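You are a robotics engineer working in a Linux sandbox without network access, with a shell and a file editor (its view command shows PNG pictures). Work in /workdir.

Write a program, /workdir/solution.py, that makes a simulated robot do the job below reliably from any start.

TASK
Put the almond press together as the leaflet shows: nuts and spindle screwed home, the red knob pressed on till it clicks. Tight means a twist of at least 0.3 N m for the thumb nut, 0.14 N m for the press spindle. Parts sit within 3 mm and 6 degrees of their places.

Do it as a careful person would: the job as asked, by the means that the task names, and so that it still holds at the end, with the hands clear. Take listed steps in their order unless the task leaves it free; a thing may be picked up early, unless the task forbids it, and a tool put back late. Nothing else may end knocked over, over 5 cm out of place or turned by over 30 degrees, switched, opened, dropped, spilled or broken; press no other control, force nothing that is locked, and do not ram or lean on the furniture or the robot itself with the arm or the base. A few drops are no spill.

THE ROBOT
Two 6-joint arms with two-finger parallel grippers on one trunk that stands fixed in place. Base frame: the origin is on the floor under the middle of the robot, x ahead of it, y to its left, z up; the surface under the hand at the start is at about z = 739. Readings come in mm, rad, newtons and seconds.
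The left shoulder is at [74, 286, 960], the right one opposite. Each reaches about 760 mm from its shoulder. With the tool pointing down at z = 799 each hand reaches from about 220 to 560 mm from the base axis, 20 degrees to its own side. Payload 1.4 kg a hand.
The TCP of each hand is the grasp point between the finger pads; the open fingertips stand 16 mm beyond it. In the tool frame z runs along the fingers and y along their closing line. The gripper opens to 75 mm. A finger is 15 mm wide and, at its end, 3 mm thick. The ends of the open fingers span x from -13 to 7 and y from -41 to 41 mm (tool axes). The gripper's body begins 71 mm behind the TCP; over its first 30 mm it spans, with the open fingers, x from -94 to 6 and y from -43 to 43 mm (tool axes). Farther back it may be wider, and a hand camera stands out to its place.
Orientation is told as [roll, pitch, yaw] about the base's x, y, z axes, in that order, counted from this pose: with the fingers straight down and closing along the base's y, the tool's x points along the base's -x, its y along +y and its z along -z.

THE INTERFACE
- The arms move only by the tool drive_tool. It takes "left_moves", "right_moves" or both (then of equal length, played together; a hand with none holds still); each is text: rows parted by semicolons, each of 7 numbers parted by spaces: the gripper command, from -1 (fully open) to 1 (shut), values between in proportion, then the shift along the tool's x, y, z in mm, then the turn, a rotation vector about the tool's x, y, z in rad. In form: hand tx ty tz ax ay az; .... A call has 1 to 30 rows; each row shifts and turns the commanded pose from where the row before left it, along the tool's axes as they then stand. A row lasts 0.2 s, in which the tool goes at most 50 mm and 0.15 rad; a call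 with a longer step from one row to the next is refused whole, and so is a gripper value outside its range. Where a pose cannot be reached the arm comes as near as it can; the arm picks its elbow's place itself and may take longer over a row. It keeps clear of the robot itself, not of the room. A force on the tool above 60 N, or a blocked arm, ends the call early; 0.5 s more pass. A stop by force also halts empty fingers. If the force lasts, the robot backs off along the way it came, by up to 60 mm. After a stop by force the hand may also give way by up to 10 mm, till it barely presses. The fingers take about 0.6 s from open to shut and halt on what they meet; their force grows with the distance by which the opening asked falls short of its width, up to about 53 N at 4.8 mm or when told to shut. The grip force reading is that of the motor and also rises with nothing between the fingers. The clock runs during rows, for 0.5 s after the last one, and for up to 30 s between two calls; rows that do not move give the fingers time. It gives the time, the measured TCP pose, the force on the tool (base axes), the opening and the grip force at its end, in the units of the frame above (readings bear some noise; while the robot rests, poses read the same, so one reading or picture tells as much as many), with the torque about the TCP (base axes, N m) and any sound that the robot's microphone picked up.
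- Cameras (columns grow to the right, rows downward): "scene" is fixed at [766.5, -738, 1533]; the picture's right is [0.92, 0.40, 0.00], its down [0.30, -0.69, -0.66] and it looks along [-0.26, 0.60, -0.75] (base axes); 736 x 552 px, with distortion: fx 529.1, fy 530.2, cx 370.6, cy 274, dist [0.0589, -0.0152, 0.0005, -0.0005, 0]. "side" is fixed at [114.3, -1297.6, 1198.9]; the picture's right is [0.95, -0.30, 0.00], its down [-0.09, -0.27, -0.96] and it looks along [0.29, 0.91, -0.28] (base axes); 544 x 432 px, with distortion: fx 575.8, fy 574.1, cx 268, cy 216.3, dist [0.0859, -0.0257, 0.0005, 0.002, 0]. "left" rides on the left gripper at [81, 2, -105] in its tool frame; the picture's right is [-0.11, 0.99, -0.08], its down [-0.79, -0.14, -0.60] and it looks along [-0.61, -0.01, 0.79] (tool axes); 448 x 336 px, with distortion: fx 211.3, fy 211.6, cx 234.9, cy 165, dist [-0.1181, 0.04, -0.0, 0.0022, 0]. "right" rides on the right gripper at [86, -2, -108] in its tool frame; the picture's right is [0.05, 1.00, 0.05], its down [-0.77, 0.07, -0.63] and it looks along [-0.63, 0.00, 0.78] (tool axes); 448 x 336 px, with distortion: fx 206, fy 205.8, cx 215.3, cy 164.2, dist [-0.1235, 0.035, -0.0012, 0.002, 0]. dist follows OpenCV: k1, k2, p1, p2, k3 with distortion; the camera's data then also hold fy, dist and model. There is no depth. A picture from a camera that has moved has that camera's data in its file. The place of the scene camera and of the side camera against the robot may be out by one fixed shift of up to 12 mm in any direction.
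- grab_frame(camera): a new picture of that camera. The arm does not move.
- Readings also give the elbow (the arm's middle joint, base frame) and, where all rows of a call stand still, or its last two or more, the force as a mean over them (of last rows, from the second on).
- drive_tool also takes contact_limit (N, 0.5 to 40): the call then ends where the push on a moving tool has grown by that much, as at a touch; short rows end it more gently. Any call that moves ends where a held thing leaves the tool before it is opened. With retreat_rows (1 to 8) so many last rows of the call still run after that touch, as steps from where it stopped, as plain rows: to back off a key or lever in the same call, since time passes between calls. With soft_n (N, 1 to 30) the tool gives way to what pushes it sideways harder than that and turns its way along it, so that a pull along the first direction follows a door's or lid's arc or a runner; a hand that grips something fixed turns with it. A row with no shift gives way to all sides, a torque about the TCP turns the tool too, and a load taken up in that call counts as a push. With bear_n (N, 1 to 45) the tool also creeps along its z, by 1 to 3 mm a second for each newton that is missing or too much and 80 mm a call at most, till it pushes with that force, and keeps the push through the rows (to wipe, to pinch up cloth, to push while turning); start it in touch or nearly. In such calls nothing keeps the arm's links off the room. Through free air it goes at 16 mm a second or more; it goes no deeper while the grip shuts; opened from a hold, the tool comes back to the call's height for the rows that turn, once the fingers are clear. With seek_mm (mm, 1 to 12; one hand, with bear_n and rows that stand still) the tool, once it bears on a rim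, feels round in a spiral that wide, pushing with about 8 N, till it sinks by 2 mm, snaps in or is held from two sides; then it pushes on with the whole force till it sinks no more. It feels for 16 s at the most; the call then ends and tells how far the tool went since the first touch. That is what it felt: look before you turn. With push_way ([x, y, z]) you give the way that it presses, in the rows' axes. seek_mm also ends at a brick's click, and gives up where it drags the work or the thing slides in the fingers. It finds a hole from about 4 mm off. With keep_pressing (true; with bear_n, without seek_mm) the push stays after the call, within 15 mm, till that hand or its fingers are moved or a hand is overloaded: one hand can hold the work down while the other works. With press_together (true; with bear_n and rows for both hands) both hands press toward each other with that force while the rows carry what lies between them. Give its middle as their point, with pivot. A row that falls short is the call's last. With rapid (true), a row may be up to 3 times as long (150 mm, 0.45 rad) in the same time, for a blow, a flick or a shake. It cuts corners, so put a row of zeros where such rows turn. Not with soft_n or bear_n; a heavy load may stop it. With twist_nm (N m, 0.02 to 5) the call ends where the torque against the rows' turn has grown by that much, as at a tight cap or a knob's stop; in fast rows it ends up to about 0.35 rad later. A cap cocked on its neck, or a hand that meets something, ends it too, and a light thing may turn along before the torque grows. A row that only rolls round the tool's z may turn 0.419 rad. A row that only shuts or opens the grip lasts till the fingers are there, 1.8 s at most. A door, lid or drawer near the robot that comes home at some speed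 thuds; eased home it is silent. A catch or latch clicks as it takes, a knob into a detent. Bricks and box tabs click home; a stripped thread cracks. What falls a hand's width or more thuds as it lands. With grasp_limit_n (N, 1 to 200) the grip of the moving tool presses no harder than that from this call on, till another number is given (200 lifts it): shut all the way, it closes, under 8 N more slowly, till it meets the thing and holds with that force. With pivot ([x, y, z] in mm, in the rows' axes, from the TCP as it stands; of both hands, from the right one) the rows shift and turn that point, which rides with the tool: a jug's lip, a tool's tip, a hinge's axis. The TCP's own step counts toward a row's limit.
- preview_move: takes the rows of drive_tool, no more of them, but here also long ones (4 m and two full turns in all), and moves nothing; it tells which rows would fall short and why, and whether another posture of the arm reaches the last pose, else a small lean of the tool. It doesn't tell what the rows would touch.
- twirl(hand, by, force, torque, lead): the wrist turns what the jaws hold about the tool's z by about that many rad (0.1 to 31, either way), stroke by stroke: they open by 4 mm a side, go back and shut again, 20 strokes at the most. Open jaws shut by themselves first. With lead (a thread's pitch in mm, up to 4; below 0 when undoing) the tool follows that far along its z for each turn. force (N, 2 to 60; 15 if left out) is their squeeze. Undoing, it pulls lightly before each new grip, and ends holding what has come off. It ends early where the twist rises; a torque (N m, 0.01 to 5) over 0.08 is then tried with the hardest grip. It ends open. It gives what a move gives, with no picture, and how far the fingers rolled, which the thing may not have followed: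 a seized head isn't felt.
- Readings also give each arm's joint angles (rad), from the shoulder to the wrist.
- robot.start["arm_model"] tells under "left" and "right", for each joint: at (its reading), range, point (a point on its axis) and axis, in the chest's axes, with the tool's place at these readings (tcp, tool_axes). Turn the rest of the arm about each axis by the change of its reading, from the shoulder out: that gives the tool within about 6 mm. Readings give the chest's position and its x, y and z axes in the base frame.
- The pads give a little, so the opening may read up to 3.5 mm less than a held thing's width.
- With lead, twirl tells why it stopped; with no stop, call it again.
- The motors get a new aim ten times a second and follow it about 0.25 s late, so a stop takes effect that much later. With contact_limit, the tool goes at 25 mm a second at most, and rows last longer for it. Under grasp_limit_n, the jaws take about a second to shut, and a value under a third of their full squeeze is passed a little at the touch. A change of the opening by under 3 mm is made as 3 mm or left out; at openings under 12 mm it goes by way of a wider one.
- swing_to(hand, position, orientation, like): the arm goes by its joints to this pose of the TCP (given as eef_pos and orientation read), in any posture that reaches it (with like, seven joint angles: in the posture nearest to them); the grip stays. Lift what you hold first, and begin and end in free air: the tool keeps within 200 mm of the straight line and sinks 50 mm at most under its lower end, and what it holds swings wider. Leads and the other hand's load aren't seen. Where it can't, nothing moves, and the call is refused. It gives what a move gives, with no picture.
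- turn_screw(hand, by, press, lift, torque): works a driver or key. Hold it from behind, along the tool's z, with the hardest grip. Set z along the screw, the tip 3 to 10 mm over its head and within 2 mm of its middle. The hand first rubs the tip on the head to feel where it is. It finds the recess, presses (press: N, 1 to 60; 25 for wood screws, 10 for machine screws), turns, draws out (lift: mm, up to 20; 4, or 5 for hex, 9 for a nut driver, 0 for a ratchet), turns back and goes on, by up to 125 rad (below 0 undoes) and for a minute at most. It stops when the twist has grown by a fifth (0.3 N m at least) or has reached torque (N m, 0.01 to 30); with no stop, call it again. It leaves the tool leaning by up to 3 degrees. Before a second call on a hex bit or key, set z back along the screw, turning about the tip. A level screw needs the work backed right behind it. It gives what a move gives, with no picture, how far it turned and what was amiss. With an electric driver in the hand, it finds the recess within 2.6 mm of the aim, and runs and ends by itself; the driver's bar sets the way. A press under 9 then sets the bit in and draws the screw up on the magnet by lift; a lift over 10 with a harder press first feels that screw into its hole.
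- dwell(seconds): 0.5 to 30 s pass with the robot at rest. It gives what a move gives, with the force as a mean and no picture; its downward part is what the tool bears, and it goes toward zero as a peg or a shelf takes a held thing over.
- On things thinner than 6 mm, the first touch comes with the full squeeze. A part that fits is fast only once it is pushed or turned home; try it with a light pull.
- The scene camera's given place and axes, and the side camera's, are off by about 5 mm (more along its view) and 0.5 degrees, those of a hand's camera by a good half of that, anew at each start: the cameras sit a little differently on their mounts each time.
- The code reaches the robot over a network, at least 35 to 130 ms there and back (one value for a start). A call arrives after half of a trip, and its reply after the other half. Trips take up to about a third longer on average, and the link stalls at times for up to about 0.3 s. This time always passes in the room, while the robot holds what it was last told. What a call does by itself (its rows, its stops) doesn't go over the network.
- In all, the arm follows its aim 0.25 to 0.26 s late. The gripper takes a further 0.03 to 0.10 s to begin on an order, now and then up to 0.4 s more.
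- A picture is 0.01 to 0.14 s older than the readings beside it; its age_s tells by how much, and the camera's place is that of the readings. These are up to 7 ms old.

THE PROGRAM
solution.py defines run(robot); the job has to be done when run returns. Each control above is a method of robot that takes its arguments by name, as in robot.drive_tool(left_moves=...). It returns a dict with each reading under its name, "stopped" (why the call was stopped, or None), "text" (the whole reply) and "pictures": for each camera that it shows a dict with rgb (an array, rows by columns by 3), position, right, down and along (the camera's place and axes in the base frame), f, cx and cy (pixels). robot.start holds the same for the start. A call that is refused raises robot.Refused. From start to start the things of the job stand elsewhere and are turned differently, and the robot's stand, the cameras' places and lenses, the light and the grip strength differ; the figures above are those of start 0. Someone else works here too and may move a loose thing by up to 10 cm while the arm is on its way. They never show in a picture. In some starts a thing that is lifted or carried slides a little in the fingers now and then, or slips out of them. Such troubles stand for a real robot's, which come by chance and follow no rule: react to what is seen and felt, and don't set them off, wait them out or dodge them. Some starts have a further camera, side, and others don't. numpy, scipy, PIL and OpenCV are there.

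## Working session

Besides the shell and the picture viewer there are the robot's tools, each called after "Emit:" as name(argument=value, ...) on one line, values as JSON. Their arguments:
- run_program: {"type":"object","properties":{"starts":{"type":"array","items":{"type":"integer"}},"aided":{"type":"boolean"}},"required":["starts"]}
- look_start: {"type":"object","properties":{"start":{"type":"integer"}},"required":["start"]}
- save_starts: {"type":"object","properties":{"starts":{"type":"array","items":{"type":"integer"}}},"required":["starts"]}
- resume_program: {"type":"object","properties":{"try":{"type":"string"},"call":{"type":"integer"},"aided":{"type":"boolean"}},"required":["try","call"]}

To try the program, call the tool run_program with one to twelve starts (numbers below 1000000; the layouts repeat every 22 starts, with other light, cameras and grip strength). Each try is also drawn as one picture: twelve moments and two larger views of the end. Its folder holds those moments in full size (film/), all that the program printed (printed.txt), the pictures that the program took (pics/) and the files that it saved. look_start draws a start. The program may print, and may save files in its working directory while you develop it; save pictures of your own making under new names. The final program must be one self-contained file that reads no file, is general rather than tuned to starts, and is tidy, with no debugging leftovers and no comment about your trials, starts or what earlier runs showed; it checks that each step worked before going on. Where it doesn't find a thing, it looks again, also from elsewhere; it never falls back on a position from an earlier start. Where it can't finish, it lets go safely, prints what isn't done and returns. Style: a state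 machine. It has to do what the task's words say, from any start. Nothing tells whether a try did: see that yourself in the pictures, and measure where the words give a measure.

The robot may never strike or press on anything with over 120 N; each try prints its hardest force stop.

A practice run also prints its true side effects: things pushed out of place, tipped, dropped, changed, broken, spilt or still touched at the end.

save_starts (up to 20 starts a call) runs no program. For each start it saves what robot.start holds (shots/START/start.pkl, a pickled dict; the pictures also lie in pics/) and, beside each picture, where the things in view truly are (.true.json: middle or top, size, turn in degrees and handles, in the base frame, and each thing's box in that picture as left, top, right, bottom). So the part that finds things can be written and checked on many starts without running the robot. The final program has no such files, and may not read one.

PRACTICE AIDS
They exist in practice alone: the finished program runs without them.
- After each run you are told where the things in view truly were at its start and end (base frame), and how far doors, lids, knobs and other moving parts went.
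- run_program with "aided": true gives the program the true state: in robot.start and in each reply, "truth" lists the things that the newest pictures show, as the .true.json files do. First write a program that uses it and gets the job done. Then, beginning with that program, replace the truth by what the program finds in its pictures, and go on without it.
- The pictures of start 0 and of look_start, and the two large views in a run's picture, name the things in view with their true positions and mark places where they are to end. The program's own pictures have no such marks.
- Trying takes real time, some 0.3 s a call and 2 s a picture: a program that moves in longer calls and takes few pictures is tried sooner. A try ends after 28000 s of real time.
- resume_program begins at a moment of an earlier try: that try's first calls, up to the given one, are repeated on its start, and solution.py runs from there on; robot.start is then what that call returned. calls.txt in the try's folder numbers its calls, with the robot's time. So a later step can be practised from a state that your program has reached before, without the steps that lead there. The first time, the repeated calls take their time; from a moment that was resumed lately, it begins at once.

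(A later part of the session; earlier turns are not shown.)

```bash
cd /workdir; cat src/00_head.py src/30_belief.py src/40_arm.py
```

```text
"""Puts the almond press together as its leaflet shows."""

import collections
import contextlib
import copy
import functools
import itertools
import math

import cv2
import numpy as np
from scipy import ndimage
from scipy.spatial import ConvexHull
from scipy.spatial.transform import Rotation

PI = math.pi
UP = np.array([0.0, 0.0, 1.0])


# ---------------------------------------------------------------- poses

def turn(axis, angle):
    """Rotations about x, y or z (0, 1, 2) by one angle or by an array of them."""
    i, j = (axis + 1) % 3, (axis + 2) % 3
    R = np.zeros(np.shape(angle) + (3, 3))
    R[..., axis, axis] = 1
    R[..., i, i] = R[..., j, j] = np.cos(angle)
    R[..., j, i] = np.sin(angle)
    R[..., i, j] = -R[..., j, i]
    return R


rx, ry, rz = (functools.partial(turn, axis) for axis in range(3))


def rot(vector):
    return cv2.Rodrigues(np.array(vector, float))[0]


def rotvec(R):
    return Rotation.from_matrix(R).as_rotvec()


def swing(a, b):
    """The least rotation that turns the unit vector a into b."""
    axis = np.cross(a, b)
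    return rot(unit(axis) * math.atan2(norm(axis), a @ b))


def pose(R=np.eye(3), p=(0, 0, 0)):
    T = np.zeros(np.broadcast_shapes(R.shape[:-2], np.shape(p)[:-1]) + (4, 4))
    T[..., :3, :3], T[..., :3, 3], T[..., 3, 3] = R, p, 1
    return T


def shift(x=0.0, y=0.0, z=0.0):
    return pose(p=(x, y, z))


def inv(T):
    return pose(T[:3, :3].T, -T[:3, :3].T @ T[:3, 3])


def apply(T, points):
    origin = T[:3, 3] if T.ndim == 2 else T[..., None, :3, 3]
    return np.asarray(points, float) @ T[..., :3, :3].swapaxes(-1, -2) + origin


def nudge(T, twist):
    """T shifted by twist[:3] and turned about its own origin by twist[3:], in outer axes."""
    return pose(rot(twist[3:]) @ T[:3, :3], T[:3, 3] + twist[:3])


def gap(A, B):
    """The twist that nudges A onto B."""
    return np.concatenate([B[:3, 3] - A[:3, 3], rotvec(B[:3, :3] @ A[:3, :3].T)])


def norm(v):
    return np.linalg.norm(v, axis=-1)


def unit(v):
    return v / (norm(v)[..., None] + 1e-12)


def wrap(angle, period=2 * PI):
    return (angle + period / 2) % period - period / 2


def bearing(v):
    return math.atan2(v[1], v[0])


def heading(angle):
    return np.array([math.cos(angle), math.sin(angle), 0.0])


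def lean(T):
    """Angle between a pose's z axis and the vertical."""
    return math.acos(np.clip(T[2, 2], -1, 1))
# ---------------------------------------------------------------- what is known, and how well

class Belief:
    """A Kalman filter. Each member has a `value` and owns a `span` of the errors."""

    def __init__(self):
        self.members = []
        self.spread = np.zeros((0, 0))

    def __len__(self):
        return len(self.spread)

    def correct(self, errors):
        for member in self.members:
            member.correct(errors[member.span])

    def save(self):
        return [member.value for member in self.members], self.spread.copy()

    def restore(self, saved):
        for member, value in zip(self.members, saved[0]):
            member.value = value
        self.spread = saved[1].copy()

    def modes(self, link):
        """Independent errors of unit spread, as columns, that account for all that `link` measures."""
        values, axes = np.linalg.eigh(self.spread)
        root = axes * np.sqrt(np.maximum(values, 0))
        _, sizes, ways = np.linalg.svd(link @ root, full_matrices=False)
        return root @ ways[sizes > 1e-6].T


class Estimate:
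    """Some numbers in the filter."""

    def __init__(self, belief, value, sigmas):
        self.belief, self.value = belief, value
        self.span = slice(len(belief), len(belief) + len(sigmas))
        belief.members.append(self)
        belief.spread = np.pad(belief.spread, (0, len(sigmas)))
        self.loosen(sigmas)

    def correct(self, error):
        self.value = self.value + error

    def loosen(self, sigmas, keep=1.0):
        """Keeps a share of the old error and adds a new one, given by its sigmas or by its modes as columns."""
        spread, keep = self.belief.spread, np.broadcast_to(keep, len(sigmas))
        spread[self.span] *= keep[:, None]
        spread[:, self.span] *= keep
        modes = np.diag(sigmas) if np.ndim(sigmas) == 1 else sigmas
        spread[self.span, self.span] += modes @ modes.T

    def link(self, columns):
        """Columns for this estimate's errors, set among zeros for all the others."""
        whole = np.zeros((len(columns), len(self.belief)))
        whole[:, self.span] = columns
        return whole


def turn_twists(points, axes):
    """Twists about the origin, as columns, of unit turns about lines."""
    return np.vstack([np.cross(points, axes).T, axes.T])


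def pose_twists(axes, point):
    return np.hstack([np.vstack([axes, 0 * axes]), turn_twists(point, axes.T)])


class Frame(Estimate):
    """A pose in a parent frame."""

    def __init__(self, belief, parent, local, sigmas):
        super().__init__(belief, local, sigmas)
        self.parent = parent

    @property
    def T(self):
        return self.parent.T @ self.value if self.parent else self.value

    def correct(self, error):
        self.value = nudge(self.value, error)

    def twists(self):
        if not self.parent:
            return self.link(pose_twists(np.eye(3), self.T[:3, 3]))
        return self.parent.twists() + self.link(pose_twists(self.parent.T[:3, :3], self.T[:3, 3]))

    def put(self, parent, T, sigmas):
        """Starts afresh at the pose T in the room, riding on `parent` from now on."""
        self.parent, self.value = parent, inv(parent.T) @ T
        self.loosen(sigmas, keep=0.0)
# ---------------------------------------------------------------- the arms

class Trouble(Exception):
    """A step did not go as planned."""


class Slip(Trouble):
    """The jaws have lost their hold."""


WIDE_OPEN, HARDEST = 75.0, 200.0
ROW_TIME = 0.2
STIFFNESS = np.array([80.0, 80.0, 80.0, 10.0, 10.0, 10.0])  # N m per rad
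FRICTION = np.array([7, 6, 4, 20, 18, 16]) * 1e-3  # rad by which a moving joint trails its aim
FRICTION_PER_NM = np.array([0, 2.7, 2.7, 12, 12, 0]) * 1e-3

# How an arm truly stands against its readings: rows of six numbers, with their spreads.
MOUNT, OFFSET, FLEX, PLAY, SLACK = range(5)
ARM_ERRORS = np.array([[0, 0, -3, 0, -0.014, 0], [0] * 6, [0, 0, 0, 0.012, 0.012, 0],
                       [0.003, 0, 0, 0.001, 0.003, 0.002], [0] * 6])
ARM_SIGMAS = np.array([[10, 3, 4, 0.004, 0.006, 0], [0.01, 0.01, 0.01, 0.04, 0.03, 0.04],
                       [0, 0.001, 0.001, 0.008, 0.008, 0], [0.001, 0, 0, 0.001, 0.001, 0.001],
                       [0.002, 0.002, 0.003, 0.004, 0.003, 0.003]])

# Balls (x, y, z, radius) that cover a finger, y counted outward from its pad, and the rest of the hand.
FINGER_BALLS = np.array([
    (5.5, 1.5, 13.5, 2), (-5, 1.5, 13.5, 2), (0, 1.5, 13.5, 2), (5.5, 2, 5, 2.5), (-2, 2, 5, 2.5), (-10, 2, 5, 2.5),
    (5, 3, -5, 3), (-5, 3, -5, 3), (-16, 3, -5, 3), (4, 4, -15, 4), (-9, 4, -15, 4), (-22, 4, -15, 4),
    (2, 6, -27, 6), (-14, 6, -27, 6), (-29, 6, -27, 6), (-1, 9, -40, 9), (-19, 9, -40, 9), (-36, 9, -40, 9),
    (-3, 12, -56, 13), (-26, 12, -56, 13), (-48, 12, -56, 13), (-68, 12, -58, 13), (-87, 12, -61, 13)], float)
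HAND_BALLS = np.array([
    *[(x, y, -82, 20) for x in (-11, -44, -77) for y in (-30, 0, 30)],
    *[(-44, 0, z, 34) for z in (-115, -145, -175)], *[(x, 0, -116, 10) for x in (5, 25, 45, 65)]], float)


def eased(count):
    """Shares of a way, one for each row, that set out and arrive gently."""
    return (1 - np.cos(PI * np.arange(1, count + 1) / count)) / 2


def senses_along(start, path):
    """Which way each joint has to be pulled: before it sets out, and then at each point of the path."""
    senses = np.zeros((len(path) + 1, 6))
    for row, goal in zip(senses[1:], path):
        moves = abs(goal - start) > 7e-4
        row[:] = np.sign(goal - start) * moves
        start = np.where(moves, goal, start)
    for rows in (senses[::-1], senses):
        for before, row in zip(rows, rows[1:]):
            row[:] = np.where(row == 0, before, row)
    return senses


class Arm(Estimate):
    """One arm. Its methods speak of true poses and joint angles, and allow for the joints' friction."""

    def __init__(self, world, side, reply):
        super().__init__(world.belief, ARM_ERRORS, ARM_SIGMAS.ravel())
        self.world, self.side = world, side
        self.motor = self.angles_in(reply)
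        self.lash = np.zeros(6)
        self.extra_lag = np.zeros((2, 6))
        self.aim = None
        self.asked, self.opening = WIDE_OPEN, reply[f"{side}_opening"]
        self.held = None
        self.load, self.push = 0.0, np.zeros(6)
        self.lens = Picture(side, reply["pictures"][side])
        bracket = inv(forward(side, self.motor)[0]) @ self.lens.told
        self.camera = Frame(world.belief, self, bracket, [3, 3, 3, 0.005, 0.005, 0.005])

    # ---- where it is

    def angles_in(self, reply):
        q = np.array(reply[f"{self.side}_joint angles"], float)[[0, 1, 3, 4, 5, 6]] - [0, 0, 0, 0, PI / 2, 0]
        if self.side == "left":
            q[[0, 4, 5]] *= -1
        axes = Rotation.from_euler("xyz", reply[f"{self.side}_orientation"]).as_matrix() @ FINGERS_DOWN
        weights = np.repeat([0.007, 1.3], 3)
        J = weights[:, None] * jacobian(self.side, q)
        miss = weights * gap(forward(self.side, q)[0], pose(axes, reply[f"{self.side}_eef_pos"]))
        return q + np.linalg.solve(J.T @ J + np.eye(6), J.T @ miss)

    def read(self, reply):
        motor = self.angles_in(reply)
        moved, self.motor = motor - self.motor, motor
        self.lash = np.clip(self.lash + moved / 0.003, -1, 1)
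        keep = np.ones((5, 6))
        keep[SLACK] = math.exp(-norm(moved) / 0.5)
        self.value = self.value * keep
        self.loosen((ARM_SIGMAS * np.sqrt(1 - keep ** 2)).ravel(), keep.ravel())
        self.opening = reply[f"{self.side}_opening"]

    def correct(self, error):
        self.value = self.value + error.reshape(5, 6)

    def bias(self, q):
        return self.value[OFFSET] + self.value[FLEX] * own_weight(self.side, q) + self.value[SLACK]

    @property
    def q(self):
        return self.motor + self.bias(self.motor) - self.value[PLAY] * self.lash

    @property
    def mount(self):
        return nudge(pose(p=SHOULDER[self.side]), self.value[MOUNT]) @ pose(p=-SHOULDER[self.side])

    @property
    def T(self):
        return self.tool_at(self.q)

    def tool_at(self, q):
        return self.mount @ forward(self.side, q)[0]

    def solve(self, T):
        """Joint angles for tool poses; nan where they are out of reach."""
        q = inverse(self.side, inv(self.mount) @ T)
        motor = q - self.value[OFFSET]
        return np.where(((motor > JOINT_LOW) & (motor < JOINT_HIGH)).all(-1, keepdims=True), q, np.nan)

    def twists(self):
        _, points, axes = forward(self.side, self.q)
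        joints = turn_twists(apply(self.mount, points), axes)
        return self.link(np.hstack([pose_twists(np.eye(3), SHOULDER[self.side]), joints,
                                    joints * own_weight(self.side, self.motor), -joints * self.lash, joints]))

    def bodies(self):
        """The two fingers, then the rest of the arm."""
        T, points, axes = forward(self.side, self.q)
        T, (_, shoulder, elbow, wrist, knuckle, _) = self.mount @ T, apply(self.mount, points)
        crook = elbow + 58 * np.cross(unit(wrist - elbow), axes[2])
        limbs = ((knuckle, knuckle - 88 * axes[4], 32), (wrist - 35 * axes[3], wrist + 35 * axes[3], 34),
                 (crook, wrist, 30), (elbow - 45 * axes[2], elbow + 45 * axes[2], 45), (shoulder, elbow, 34))
        return [*(Body(FINGERS[s], T @ shift(y=s * self.opening / 2)) for s in (-1, 1)), Body(PALM, T),
                Body(HAND_CAMERA, T @ self.camera.value), *(limb(*ends) for ends in limbs)]

    def balls(self, q, opening):
        """Middles (n, m, 3) and radii (m) of balls that cover the arm at joint angles (n, 6)."""
        T, points, axes = forward(self.side, q)
        fingers = [(FINGER_BALLS + [0, opening / 2, 0, 0]) * [1, s, 1, 1] for s in (-1, 1)]
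        hand = np.vstack([*fingers, HAND_BALLS, [*apply(self.camera.value, [0, 0, -12]), 19]])
        _, shoulder, elbow, wrist, knuckle, _ = points.swapaxes(0, 1)
        crook = elbow + 58 * np.cross(unit(wrist - elbow), axes[:, 2])
        limbs = [knuckle - 58 * axes[:, 4], *np.linspace(wrist, crook, 7), *np.linspace(elbow, shoulder, 7)[:4]]
        middles = np.concatenate([apply(T, hand[:, :3]), np.stack(limbs, 1)], 1)
        return apply(self.mount, middles), np.concatenate([hand[:, 3], np.full(len(limbs), 44.0)])

    # ---- moving it

    def give(self, q, wrench):
        """How far the aims have to lead for the TCP to exert a force (N) and a torque (N m)."""
        return jacobian(self.side, q).T @ (np.repeat([1e-3, 1.0], 3) * wrench) / STIFFNESS

    def lead(self, q, sense):
        """How far the aims have to lead for the joints to move in these senses."""
        band = FRICTION + FRICTION_PER_NM * abs(own_weight(self.side, q))
        learnt = (self.extra_lag[0] * (1 - sense) + self.extra_lag[1] * (1 + sense)) / 2
        return sense * band + learnt + self.give(q, np.array([0, 0, self.load, 0, 0, 0]))

    def take_over(self):
        """Sets the aim, which rows only shift, to where the arm stands."""
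        T = forward(self.side, np.clip(self.motor, JOINT_LOW, JOINT_HIGH))[0]
        self.aim, self.push = inverse(self.side, T), np.zeros(6)
        orientation = Rotation.from_matrix(T[:3, :3] @ FINGERS_DOWN).as_euler("xyz")
        self.world.call("swing_to", hand=self.side, position=T[:3, 3].tolist(), orientation=orientation.tolist())

    def rows(self, aims):
        """Each row's text and the aim at its end."""
        last, before = self.aim, forward(self.side, self.aim)[0]
        for aim in aims:
            whole = gap(before, forward(self.side, aim)[0])
            for q in np.linspace(last, aim, 2 + int(max(norm(whole[:3]) / 45, norm(whole[3:]) / 0.135)))[1:]:
                after = forward(self.side, q)[0]
                numbers = [1 - 2 * self.asked / WIDE_OPEN, *gap(np.eye(4), inv(before) @ after)]
                yield " ".join(f"{number:.6f}" for number in numbers), q
                before = after
            last = aim

    def send(self, aims, **options):
        rows = list(self.rows(np.clip(aims, JOINT_LOW - 0.015, JOINT_HIGH + 0.015)))
        for first in range(0, len(rows), 30):
            texts, ends = zip(*rows[first:first + 30])
            reply = self.world.call("drive_tool", **{f"{self.side}_moves": "; ".join(texts)}, **options)
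            self.aim = ends[-1]
            if reply["stopped"] or ("out of reach" in reply["text"] and not options):
                self.take_over()
                why = reply["stopped"] or "out of reach"
                raise (Slip if "left the tool" in why else Trouble)(f"the {self.side} arm stopped: {why}")

    def follow(self, path, settle=2, wrench=None, touching=False):
        """Moves through joint angles, one a row, and builds up `wrench` along the way."""
        play = self.value[PLAY]
        links = np.vstack([self.motor - play * self.lash, path - self.bias(path - self.value[OFFSET])])
        senses = senses_along(links[0], links[1:])
        motors = links + play * np.where(senses == 0, self.lash, senses)
        aims = [motor + self.lead(motor, sense) for motor, sense in zip(motors, senses)]
        pushes = np.linspace(self.push, np.zeros(6) if wrench is None else wrench, len(aims))
        aims, self.push = [aim + self.give(aim, push) for aim, push in zip(aims, pushes)], pushes[-1]
        before = self.motor
        self.send(aims + aims[-1:] * settle)
        turned = np.where(senses[-1] > 0, links[-1] - links.min(0), links.max(0) - links[-1]) > 0.008
        self.lash = np.where(turned & (senses[0] != senses[-1]), senses[-1], self.lash)
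        if wrench is None and not touching:
            self.learn(motors[-1] - self.motor, senses[-1], turned | ((self.motor - before) * senses[-1] > 0.0015))

    def learn(self, short, sense, moved):
        """Notes by how much the joints fell short; one that has not budged needs a little more yet."""
        if abs(short).max() > 0.07:
            self.take_over()
            raise Trouble(f"the {self.side} arm is held back")
        change = np.where(moved, 0.7 * short, sense * 0.0025)
        self.extra_lag = np.clip(self.extra_lag + change * [sense < 0, sense > 0], -0.03, 0.03)

    def line(self, T, speed):
        """Joint angles along the straight way to T, at about `speed` mm/s."""
        start = self.T
        way = gap(start, T)
        count = max(2, math.ceil(max(norm(way[:3]), 200 * norm(way[3:])) / (speed * ROW_TIME)))
        return self.through([nudge(start, share * way) for share in eased(count)])

    def through(self, poses):
        path = self.solve(np.array(poses))
        if np.isnan(path[-1]).any():
            raise Trouble(f"the {self.side} arm does not reach there")
        return path[~np.isnan(path[:, 0])]

    def move(self, T, speed=60.0, within=None):
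        """Goes straight to T, and mends what is left till the TCP is `within` so many mm."""
        self.follow(self.line(T, speed), settle=3 if within else 1)
        for _ in range(4 if within else 0):
            left = gap(self.T, T)
            if norm(left[:3]) < within and norm(left[3:]) < 0.012 * within:
                break
            self.follow(self.line(T, 15.0), settle=3)

    def pinpoint(self, T, spot):
        """Joint angles that put a spot of the tool's frame where it lies at the tool pose T.

        The turret and the elbow, which move in jerks, stay as they are.
        """
        q, free, asked = self.q, [1, 3, 4, 5], [0, 1, 2, 5]
        for _ in range(3):
            now = self.tool_at(q) @ pose(p=spot)
            _, points, axes = forward(self.side, q)
            J = turn_twists(apply(self.mount, points) - now[:3, 3], axes)[asked][:, free] * [[1], [1], [1], [80]]
            miss = gap(now, T @ pose(p=spot))[asked] * [1, 1, 1, 80]
            q[free] += np.linalg.solve(J.T @ J + 200 * np.eye(4), J.T @ miss)
        return q

    def turn_joints(self, goal, rows, **options):
        self.follow(np.linspace(self.q, goal, rows + 1)[1:], **options)

    def reach(self, points):
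        """Level distance from the shoulder."""
        return norm(np.asarray(points)[..., :2] - self.mount[:2, 3] - SHOULDER[self.side] @ self.mount[:2, :3].T)

    def shut(self, squeeze):
        self.asked = 0.0
        self.send([self.aim] * 3, grasp_limit_n=squeeze)

    def open(self, opening):
        """Opening from a hold may reset the robot's aim."""
        self.asked = min(opening, WIDE_OPEN)
        self.send([self.aim] * 2, grasp_limit_n=HARDEST)
        self.take_over()

    def relax(self):
        """Takes all push off the joints."""
        self.push = np.zeros(6)
        self.send(np.linspace(self.aim, self.motor + self.lead(self.motor, np.zeros(6)), 5)[1:])


def limb(a, b, radius):
    along = unit(b - a)
    return Body([Round(FINGER, radius, 0, norm(b - a))], pose(swing(UP, along), a))
```

```bash
cd /workdir; cat src/50_world.py src/55_routes.py src/65_looking.py
```

```text
# ---------------------------------------------------------------- the room as the cameras show it

def flat(across, turn=0.0, height=0.05, tip=0.0):
    """Sigmas of a pose that is mostly free in the level plane."""
    return np.array([across, across, height, tip, tip, turn])


STAND = Body([box(FINGER, (-140, 172), (-445, 445), (815, 863), False), Round(FINGER, 35, 860, 1600, at=(-40, 0)),
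              *(Round(FINGER, 45, 860, 990, at=at[:2]) for at in SHOULDER.values())], np.eye(4))


class Thing(Frame):
    """A thing of the kit. It rides on the table, on the press's base or on a hand."""

    def __init__(self, world, kind):
        super().__init__(world.belief, world.table, np.eye(4), np.zeros(6))
        self.kind, self.table = kind, world.table
        self.scale = Estimate(world.belief, np.ones(1), [0.04]) if kind == "leaflet" else world.scale
        self.found = False
        self.seat = None

    @property
    def at(self):
        return self.T[:3, 3]

    def body(self, T=None):
        T = self.T if T is None else T
        lying = self.kind == "spindle" and self.parent is self.table and lean(T) > 1
        return Body(SPINDLE_CORE if lying else SHAPES[self.kind], T, self.scale.value[0])

    def play(self, point, sigmas):
        """Modes of error for shifts, and for turns about a point of the parent's frame."""
        return pose_twists(np.eye(3), point - self.value[:3, 3]) * sigmas

    def point(self, x=0.0, y=0.0, z=0.0):
        """The thing's pose, shifted by nominal lengths along its own axes."""
        return self.T @ pose(p=self.scale.value * [x, y, z])


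class Finger:
    """Lets a finger be measured like a thing, which tells how its hand's camera sits."""

    def __init__(self, arm, s):
        self.arm, self.s, self.twists, self.scale = arm, s, arm.twists, None

    def body(self):
        return Body(FINGERS[self.s], self.arm.T @ shift(y=self.s * self.arm.opening / 2))


class Sighting:
    """One thing in one picture."""

    def __init__(self, thing, picture, camera, screens):
        self.thing, self.picture = thing, picture
        body = thing.body()
        others = [b for b in screens if b.solids is not body.solids or norm(b.T[:3, 3] - body.T[:3, 3]) > 1e-6]
        self.outline = Outline(picture, camera, body, others)

    def link(self, camera_twists):
        """How the thing's twist against the camera, and its size, follow from the filter's errors."""
        twists = self.thing.twists() - camera_twists
        return np.vstack([twists, self.thing.scale.link([[1.0]]) if self.thing.scale else 0 * twists[:1]])

    def motion(self, camera):
        """Pixel motion (n, 2, 7) for that twist and size."""
        body, outline = self.thing.body(), self.outline
        outline.place(camera, body)
        growth = outline.flow @ (outline.world - body.T[:3, 3])[:, :, None]
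        return np.concatenate([outline.motion(np.zeros(3)), growth], axis=2)

    def evidence(self, camera, reach):
        """Normal equations for them. Each edge as a whole may seem a little off, and so may the thing."""
        outline, motion = self.outline, self.motion(camera)
        offset, clear = outline.match(reach)
        weight = 4 * clear * np.where(outline.border, 1, 0.3) / (1 + (offset / (0.4 * reach)) ** 2)
        curves = outline.curve[:, None] == np.unique(outline.curve)
        doubts = np.hstack([curves * math.hypot(0.35, 0.3 / outline.pixel), 0.15 * outline.normals])
        rows = np.column_stack([np.einsum("ni,nid->nd", outline.normals, motion), offset, doubts])
        H = rows.T @ (rows * weight[:, None])
        H = H[:8, :8] - H[:8, 8:] @ np.linalg.solve(H[8:, 8:] + np.eye(len(H) - 8), H[8:, :8])
        return H[:7, :7], H[:7, 7]

    def quality(self, camera, within=1.2):
        """The share of the outline that lies on an edge of the picture."""
        self.outline.place(camera, self.thing.body())
        offset, clear = self.outline.match(within + 0.8)
        return float(np.mean(((abs(offset) < within) & (clear > 0.25))[self.outline.border]))


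class World:
    """The robot, its cameras and the things, kept up to date from readings and pictures."""

    def __init__(self, robot):
        self.robot, start = robot, robot.start
        self.rng = np.random.default_rng(1)
        self.belief = Belief()
        self.scale = Estimate(self.belief, np.ones(1), [0.025])
        self.table = Frame(self.belief, None, shift(z=739), flat(0, height=8))
        self.arms = {side: Arm(self, side, start) for side in SHOULDER}
        self.fixed = [name for name in ("scene", "side") if name in start["pictures"]]
        self.cameras = {side: arm.camera for side, arm in self.arms.items()}
        for name in self.fixed:
            told = Picture(name, start["pictures"][name]).told
            self.cameras[name] = Frame(self.belief, None, told, [7, 7, 7, 0.007, 0.007, 0.007])
        self.things = [Thing(self, kind) for kind in [*SHAPES, "tube", "nut"]]
        self.reply, self.heard = start, ""
        self.top, self.walls = None, []

    def call(self, control, **arguments):
        try:
            reply = getattr(self.robot, control)(**arguments)
        except self.robot.Refused as refusal:
            raise Trouble(f"{control} was refused: {refusal}") from refusal
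        if control != "grab_frame":
            self.heard += reply["text"]
            self.read(reply)
        return reply

    def read(self, reply):
        self.reply = reply
        for arm in self.arms.values():
            arm.read(reply)

    def picture(self, camera):
        return Picture(camera, self.call("grab_frame", camera=camera)["pictures"][camera])

    def all(self, kind):
        return [thing for thing in self.things if thing.kind == kind]

    def the(self, kind):
        return self.all(kind)[0]

    def known(self):
        return [thing for thing in self.things if thing.found]

    def other(self, arm):
        return next(other for other in self.arms.values() if other is not arm)

    @property
    def size(self):
        return self.scale.value[0]

    @property
    def level(self):
        return self.table.T[2, 3]

    def robot_bodies(self):
        return [STAND, *(body for arm in self.arms.values() for body in arm.bodies())]

    def sightings(self, picture, things):
        camera = self.cameras[picture.camera].T
        screens = [thing.body() for thing in self.known()] + self.robot_bodies()
        sightings = [Sighting(thing, picture, camera, screens) for thing in things]
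        return [sighting for sighting in sightings if sighting.outline.border.sum() >= 6]

    def fit(self, picture, things, least=0.4, roam=np.inf):
        """Lays the things' outlines on the picture and learns from those that fit at `least` so well.

        Returns the quality of the fit for each thing that ought to show.
        """
        belief, camera = self.belief, self.cameras[picture.camera]
        sightings = self.sightings(picture, things)
        if not sightings:
            return {}
        saved, twists = belief.save(), camera.twists()
        links = [s.link(twists) for s in sightings]
        modes = belief.modes(np.vstack(links))
        motions = [s.motion(camera.T) @ (link @ modes) for s, link in zip(sightings, links)]
        drawn = best_draw([s.outline for s in sightings], motions, self.rng, roam)
        belief.correct(modes @ drawn)
        qualities = {}
        for reaches, within in (((4, 3), 1.8), ((2, 1.5, 1.5), 1.2)):
            sightings, twists = self.sightings(picture, [s.thing for s in sightings]), camera.twists()
            links = [s.link(twists) @ modes for s in sightings]
            for reach in reaches:
                H, g, eye = np.eye(len(drawn)), -drawn, camera.T
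                for sighting, link in zip(sightings, links):
                    matrix, vector = sighting.evidence(eye, reach)
                    H, g = H + link.T @ matrix @ link, g + link.T @ vector
                step = np.linalg.solve(H, g)
                drawn = drawn + step
                belief.correct(modes @ step)
            qualities.update({s.thing: s.quality(camera.T, within) for s in sightings})
            sightings = [s for s in sightings if qualities[s.thing] >= least]
            if not sightings:
                belief.restore(saved)
                return qualities
        belief.spread -= modes @ (np.eye(len(H)) - np.linalg.inv(H)) @ modes.T
        return qualities

    def anchor(self, picture, but=(), roam=np.inf):
        """Settles where the picture was taken from, by the things that are nearest in it."""
        camera = self.cameras[picture.camera].T
        things = [thing for thing in self.known() if thing not in but and thing.kind != "leaflet"
                  and picture.within(picture.project(apply(inv(camera), thing.at)), -100)]
        things.sort(key=lambda thing: (thing.kind != "base") * norm(thing.at - camera[:3, 3]))
        return self.fit(picture, things[:16 if picture.camera in self.fixed else 9], 0.45, roam)

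    def track(self, picture, thing, doubts):
        """Measures a thing that may have shifted, trying ever wider doubts. None if it is hidden."""
        start = self.belief.save()
        best, outcome = None, start
        for sigmas in doubts:
            self.belief.restore(start)
            thing.loosen(sigmas)
            quality = self.fit(picture, [thing]).get(thing)
            if quality is not None and (best is None or quality > best + 0.1):
                best, outcome = quality, self.belief.save() if quality >= 0.4 else start
            if best is None or best > 0.85:
                break
        self.belief.restore(outcome)
        return best
# ---------------------------------------------------------------- getting about

class Space:
    """What one arm has to keep clear of."""

    def __init__(self, arm, but=(), extra=(), alone=False):
        world = arm.world
        self.arm, self.level = arm, world.level
        self.bodies = [thing.body() for thing in world.known() if thing not in but and thing is not arm.held]
        self.shunned = [] if alone else world.other(arm).bodies()
        self.bodies += [STAND, *world.walls, *extra, *self.shunned]

    def gaps(self, middles, radii, table=True):
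        """For each set of balls, its least distance to anything, up to 40 mm."""
        gaps = np.minimum(middles[..., 2] - table * self.level, radii + 40)
        for body in self.bodies:
            berth = 25 * (body in self.shunned)
            near = norm(middles - body.middle) < body.extent + berth + gaps
            if near.any():
                gaps[near] = np.minimum(gaps[near], body.distance(middles[near]) - berth)
        return (gaps - radii).min(-1)

    def clearance(self, path, opening=None):
        """The same for the arm, with what it holds, at each of some joint angles."""
        arm = self.arm
        gaps = self.gaps(*arm.balls(path, arm.opening if opening is None else opening))
        if arm.held:
            cargo = arm.held.body(arm.held.value).skin()
            gaps = np.minimum(gaps, self.gaps(apply(arm.tool_at(path), cargo), np.zeros(len(cargo))))
        return gaps


def roomy(arm, q):
    """Whether joint angles leave some room to their limits."""
    motor = q - arm.value[OFFSET]
    return ((motor > JOINT_LOW + [0.06, 0.06, 0.14, 0.06, 0.06, 0.08]) & (motor < JOINT_HIGH - 0.06)).all(-1)


def tucked(bearing_out, roll=0.0):
    """Joint angles with the hand drawn in, high above everything on the table."""
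    return np.array([bearing_out, -0.3, 1.78, 1.3, 0.0, roll])


def raised(q, by):
    return np.clip(q + by * np.array([0, -1, 0.35, 0.65, 0, 0]), JOINT_LOW + 0.05, JOINT_HIGH - 0.05)


def paced(side, corners):
    """A path through joint angles, one point for each row, and how far (mm) the hand has come at each."""
    fine = np.vstack([np.linspace(a, b, 12) for a, b in zip(corners, corners[1:])])
    T, points, _ = forward(side, fine)
    turning = norm(np.diff(T[:, :3, :3], axis=0).reshape(-1, 9)) / math.sqrt(2)
    steps = np.max([norm(np.diff(T[:, :3, 3], axis=0)), norm(np.diff(points[:, 3], axis=0)), 250 * turning,
                    250 * abs(np.diff(fine, axis=0)).max(1)], axis=0)
    lengths = np.concatenate([[0], np.cumsum(steps)])
    come = lengths[-1] * eased(3 + int(lengths[-1] / 21))
    return np.column_stack([np.interp(come, lengths, joint) for joint in fine.T]), come


def route(arm, goal, margin=25.0):
    """The shortest path found to some joint angles that keeps clear, or None."""
    space, start, rng = Space(arm), arm.q, arm.world.rng

    def ways_out(q):
        lifts = [[raised(q, by)] for by in (0.12, 0.25, 0.45, 0.7)]
        return [[], *lifts, *(lift + [tucked(q[0], q[5])] for lift in [[], lifts[1]])]

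    ways = [[start, *out, *back[::-1], goal] for out in ways_out(start) for back in ways_out(goal)]
    ways.sort(key=lambda way: norm(np.diff(way, axis=0) * [2, 2, 1.5, 1, 1, 0.3]).sum())
    for _ in range(80):
        corners = [raised(q + rng.normal(0, 0.2, 6), rng.uniform(0, 0.7)) for q in (start, goal)]
        ways.append([start, *corners, goal])
    first, last = space.clearance(np.array([start, goal]))
    best, least_lack = None, 12.0
    for way in ways:
        path, come = paced(arm.side, way)
        gaps = space.clearance(path)
        lack = (np.minimum(margin, np.minimum(first + 0.2 * come, last + 0.2 * (come[-1] - come))) - gaps).max()
        if lack < least_lack and gaps.min() > min(first - 1, last - 1, 6):
            best, least_lack = path, lack
            if lack < 2:
                break
    return best


def travel(arm, goal):
    if abs(goal - arm.q).max() > 0.015:
        path = route(arm, goal)
        if path is None:
            raise Trouble(f"no clear way for the {arm.side} arm")
        arm.follow(path)


def tuck(arm, outward=0.6):
    """Draws the hand in, and turns the arm `outward` as far as the walls let it."""
    goals = np.array([tucked(angle * np.sign(SHOULDER[arm.side][1])) for angle in np.linspace(-0.2, outward, 5)])
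    middles, radii = arm.balls(goals, WIDE_OPEN)
    free = [all((wall.distance(balls) > radii + 70).all() for wall in arm.world.walls) for balls in middles]
    goal = goals[max(sum(free) - 1, 0)]
    if abs(goal - arm.q).max() > 0.08:
        travel(arm, goal)
# ---------------------------------------------------------------- looking

# Where the left hand stands to see its side of the table: TCP, bearing and tilt. The right hand mirrors it.
TOUR = [((290, 280, 1015), 0.0, 0.05), ((300, 245, 1020), 1.2, 0.1), ((400, 270, 1050), 0.45, 0.4),
        ((390, 190, 1050), -0.35, 0.45), ((270, 150, 1015), -1.1, 0.05)]


def tour(arm, stray=0.0):
    """Views from the hand all over its side of the table, from places that stray by so many rad."""
    world, mirror, views = arm.world, np.sign(SHOULDER[arm.side][1]), []
    for place, toward, tilt in TOUR:
        q = inverse(arm.side, pose(hand_axes(mirror * toward, tilt), np.multiply(place, [1, mirror, 1])))
        q += stray * world.rng.uniform(-1, 1, 6) * [0.5, 0, 0, 0.5, 0, 1]
        if Space(arm).clearance(q[None])[0] > 15:
            travel(arm, q)
            views.append(View(world, arm.side))
    if arm.side == "right":
        travel(arm, tucked(1.15))
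        views.append(View(world, "scene"))
    tuck(arm, 0)
    return views


def survey(world, stray=0.0):
    for arm in world.arms.values():
        tuck(arm, 0)
    views = [View(world, camera) for camera in world.fixed]
    for arm in world.arms.values():
        views += tour(arm, stray)
    make_out(world, views)


def vantage(arm, point, things=(), nearest=190.0, unlike=None):
    """Joint angles from which the hand's camera sees a point and some things well, or None.

    `unlike` is the place of another camera whose view this one is to cross.
    """
    world, count = arm.world, 1500
    draw = functools.partial(world.rng.uniform, size=count)
    toward = bearing(point - SHOULDER[arm.side]) + draw(-1.3, 1.3)
    slant, distance = draw(0.35, 1.3), draw(nearest, nearest + 330)
    sights = hand_axes(toward, slant)[:, :, 2]
    R = hand_axes(toward + draw(-0.45, 0.45), slant - draw(0.2, 0.5))
    q = arm.solve(pose(R, point - distance[:, None] * sights - R @ arm.camera.value[:3, 3]))
    merit = 200 / distance * np.exp(-0.15 * q[:, 4] ** 2 - 0.08 * q[:, 5] ** 2)
    if unlike is not None:
        merit *= 0.3 + abs(np.sin(toward - bearing(point - unlike)))
    order = np.argsort(-np.nan_to_num(merit))
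    order = order[roomy(arm, q[order])][:400]
    order = order[Space(arm).clearance(q[order], WIDE_OPEN) > 35][:40:4] if len(order) else order
    if not len(order):
        return None
    screens = [STAND, *(thing.body() for thing in world.known()), *world.other(arm).bodies()]

    def shown(i):
        camera = arm.tool_at(q[i]) @ arm.camera.value
        return np.prod([0.1 + Sighting(thing, arm.lens, camera, screens).outline.shown for thing in things])

    return q[max(order, key=lambda i: merit[i] * shown(i))]


def look_at(arm, point, things=(), **wishes):
    """Brings the hand's camera to bear on a point. False if it cannot."""
    q = vantage(arm, point, things, **wishes)
    path = None if q is None else route(arm, q)
    if path is not None:
        arm.asked = WIDE_OPEN
        arm.follow(path, settle=3)
    return path is not None


def measure(world, cameras, things):
    """Fits things in a new picture of each camera. Gives each thing's best quality."""
    best = dict.fromkeys(things, 0.0)
    for camera in cameras:
        for thing, quality in world.fit(world.picture(camera), things).items():
            best[thing] = max(best[thing], quality)
    return best


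def still_there(world, camera, thing):
    """Measures a thing on the table anew, among its neighbours. False if it is not about where it was."""
    picture, turns = world.picture(camera), len(PATCHES[thing.kind][2]) > 1
    world.anchor(picture, but=[thing])
    quality = world.track(picture, thing, [flat(across, 0.015 * across * turns, 0.3) for across in (1.5, 7)])
    return quality is None or quality >= 0.45


def search(world, thing):
    """Looks for a thing that is not where it was: first about that place, then all over the table."""
    last, thing.found = np.array([*thing.at[:2], world.level]), False
    thing.put(world.table, thing.T, np.zeros(6))
    for arm in world.arms.values():
        tuck(arm)
    views = [View(world, "scene")]
    arm = min(world.arms.values(), key=lambda arm: arm.reach(last))
    for _ in range(2):
        if look_at(arm, last, nearest=400, unlike=views[-1].camera[:3, 3]):
            views.append(View(world, arm.side))
    calibrate(world, views)
    if find(world, thing, views, 0.3):
        calibrate(world, views)
    else:
        survey(world, stray=0.3)
```

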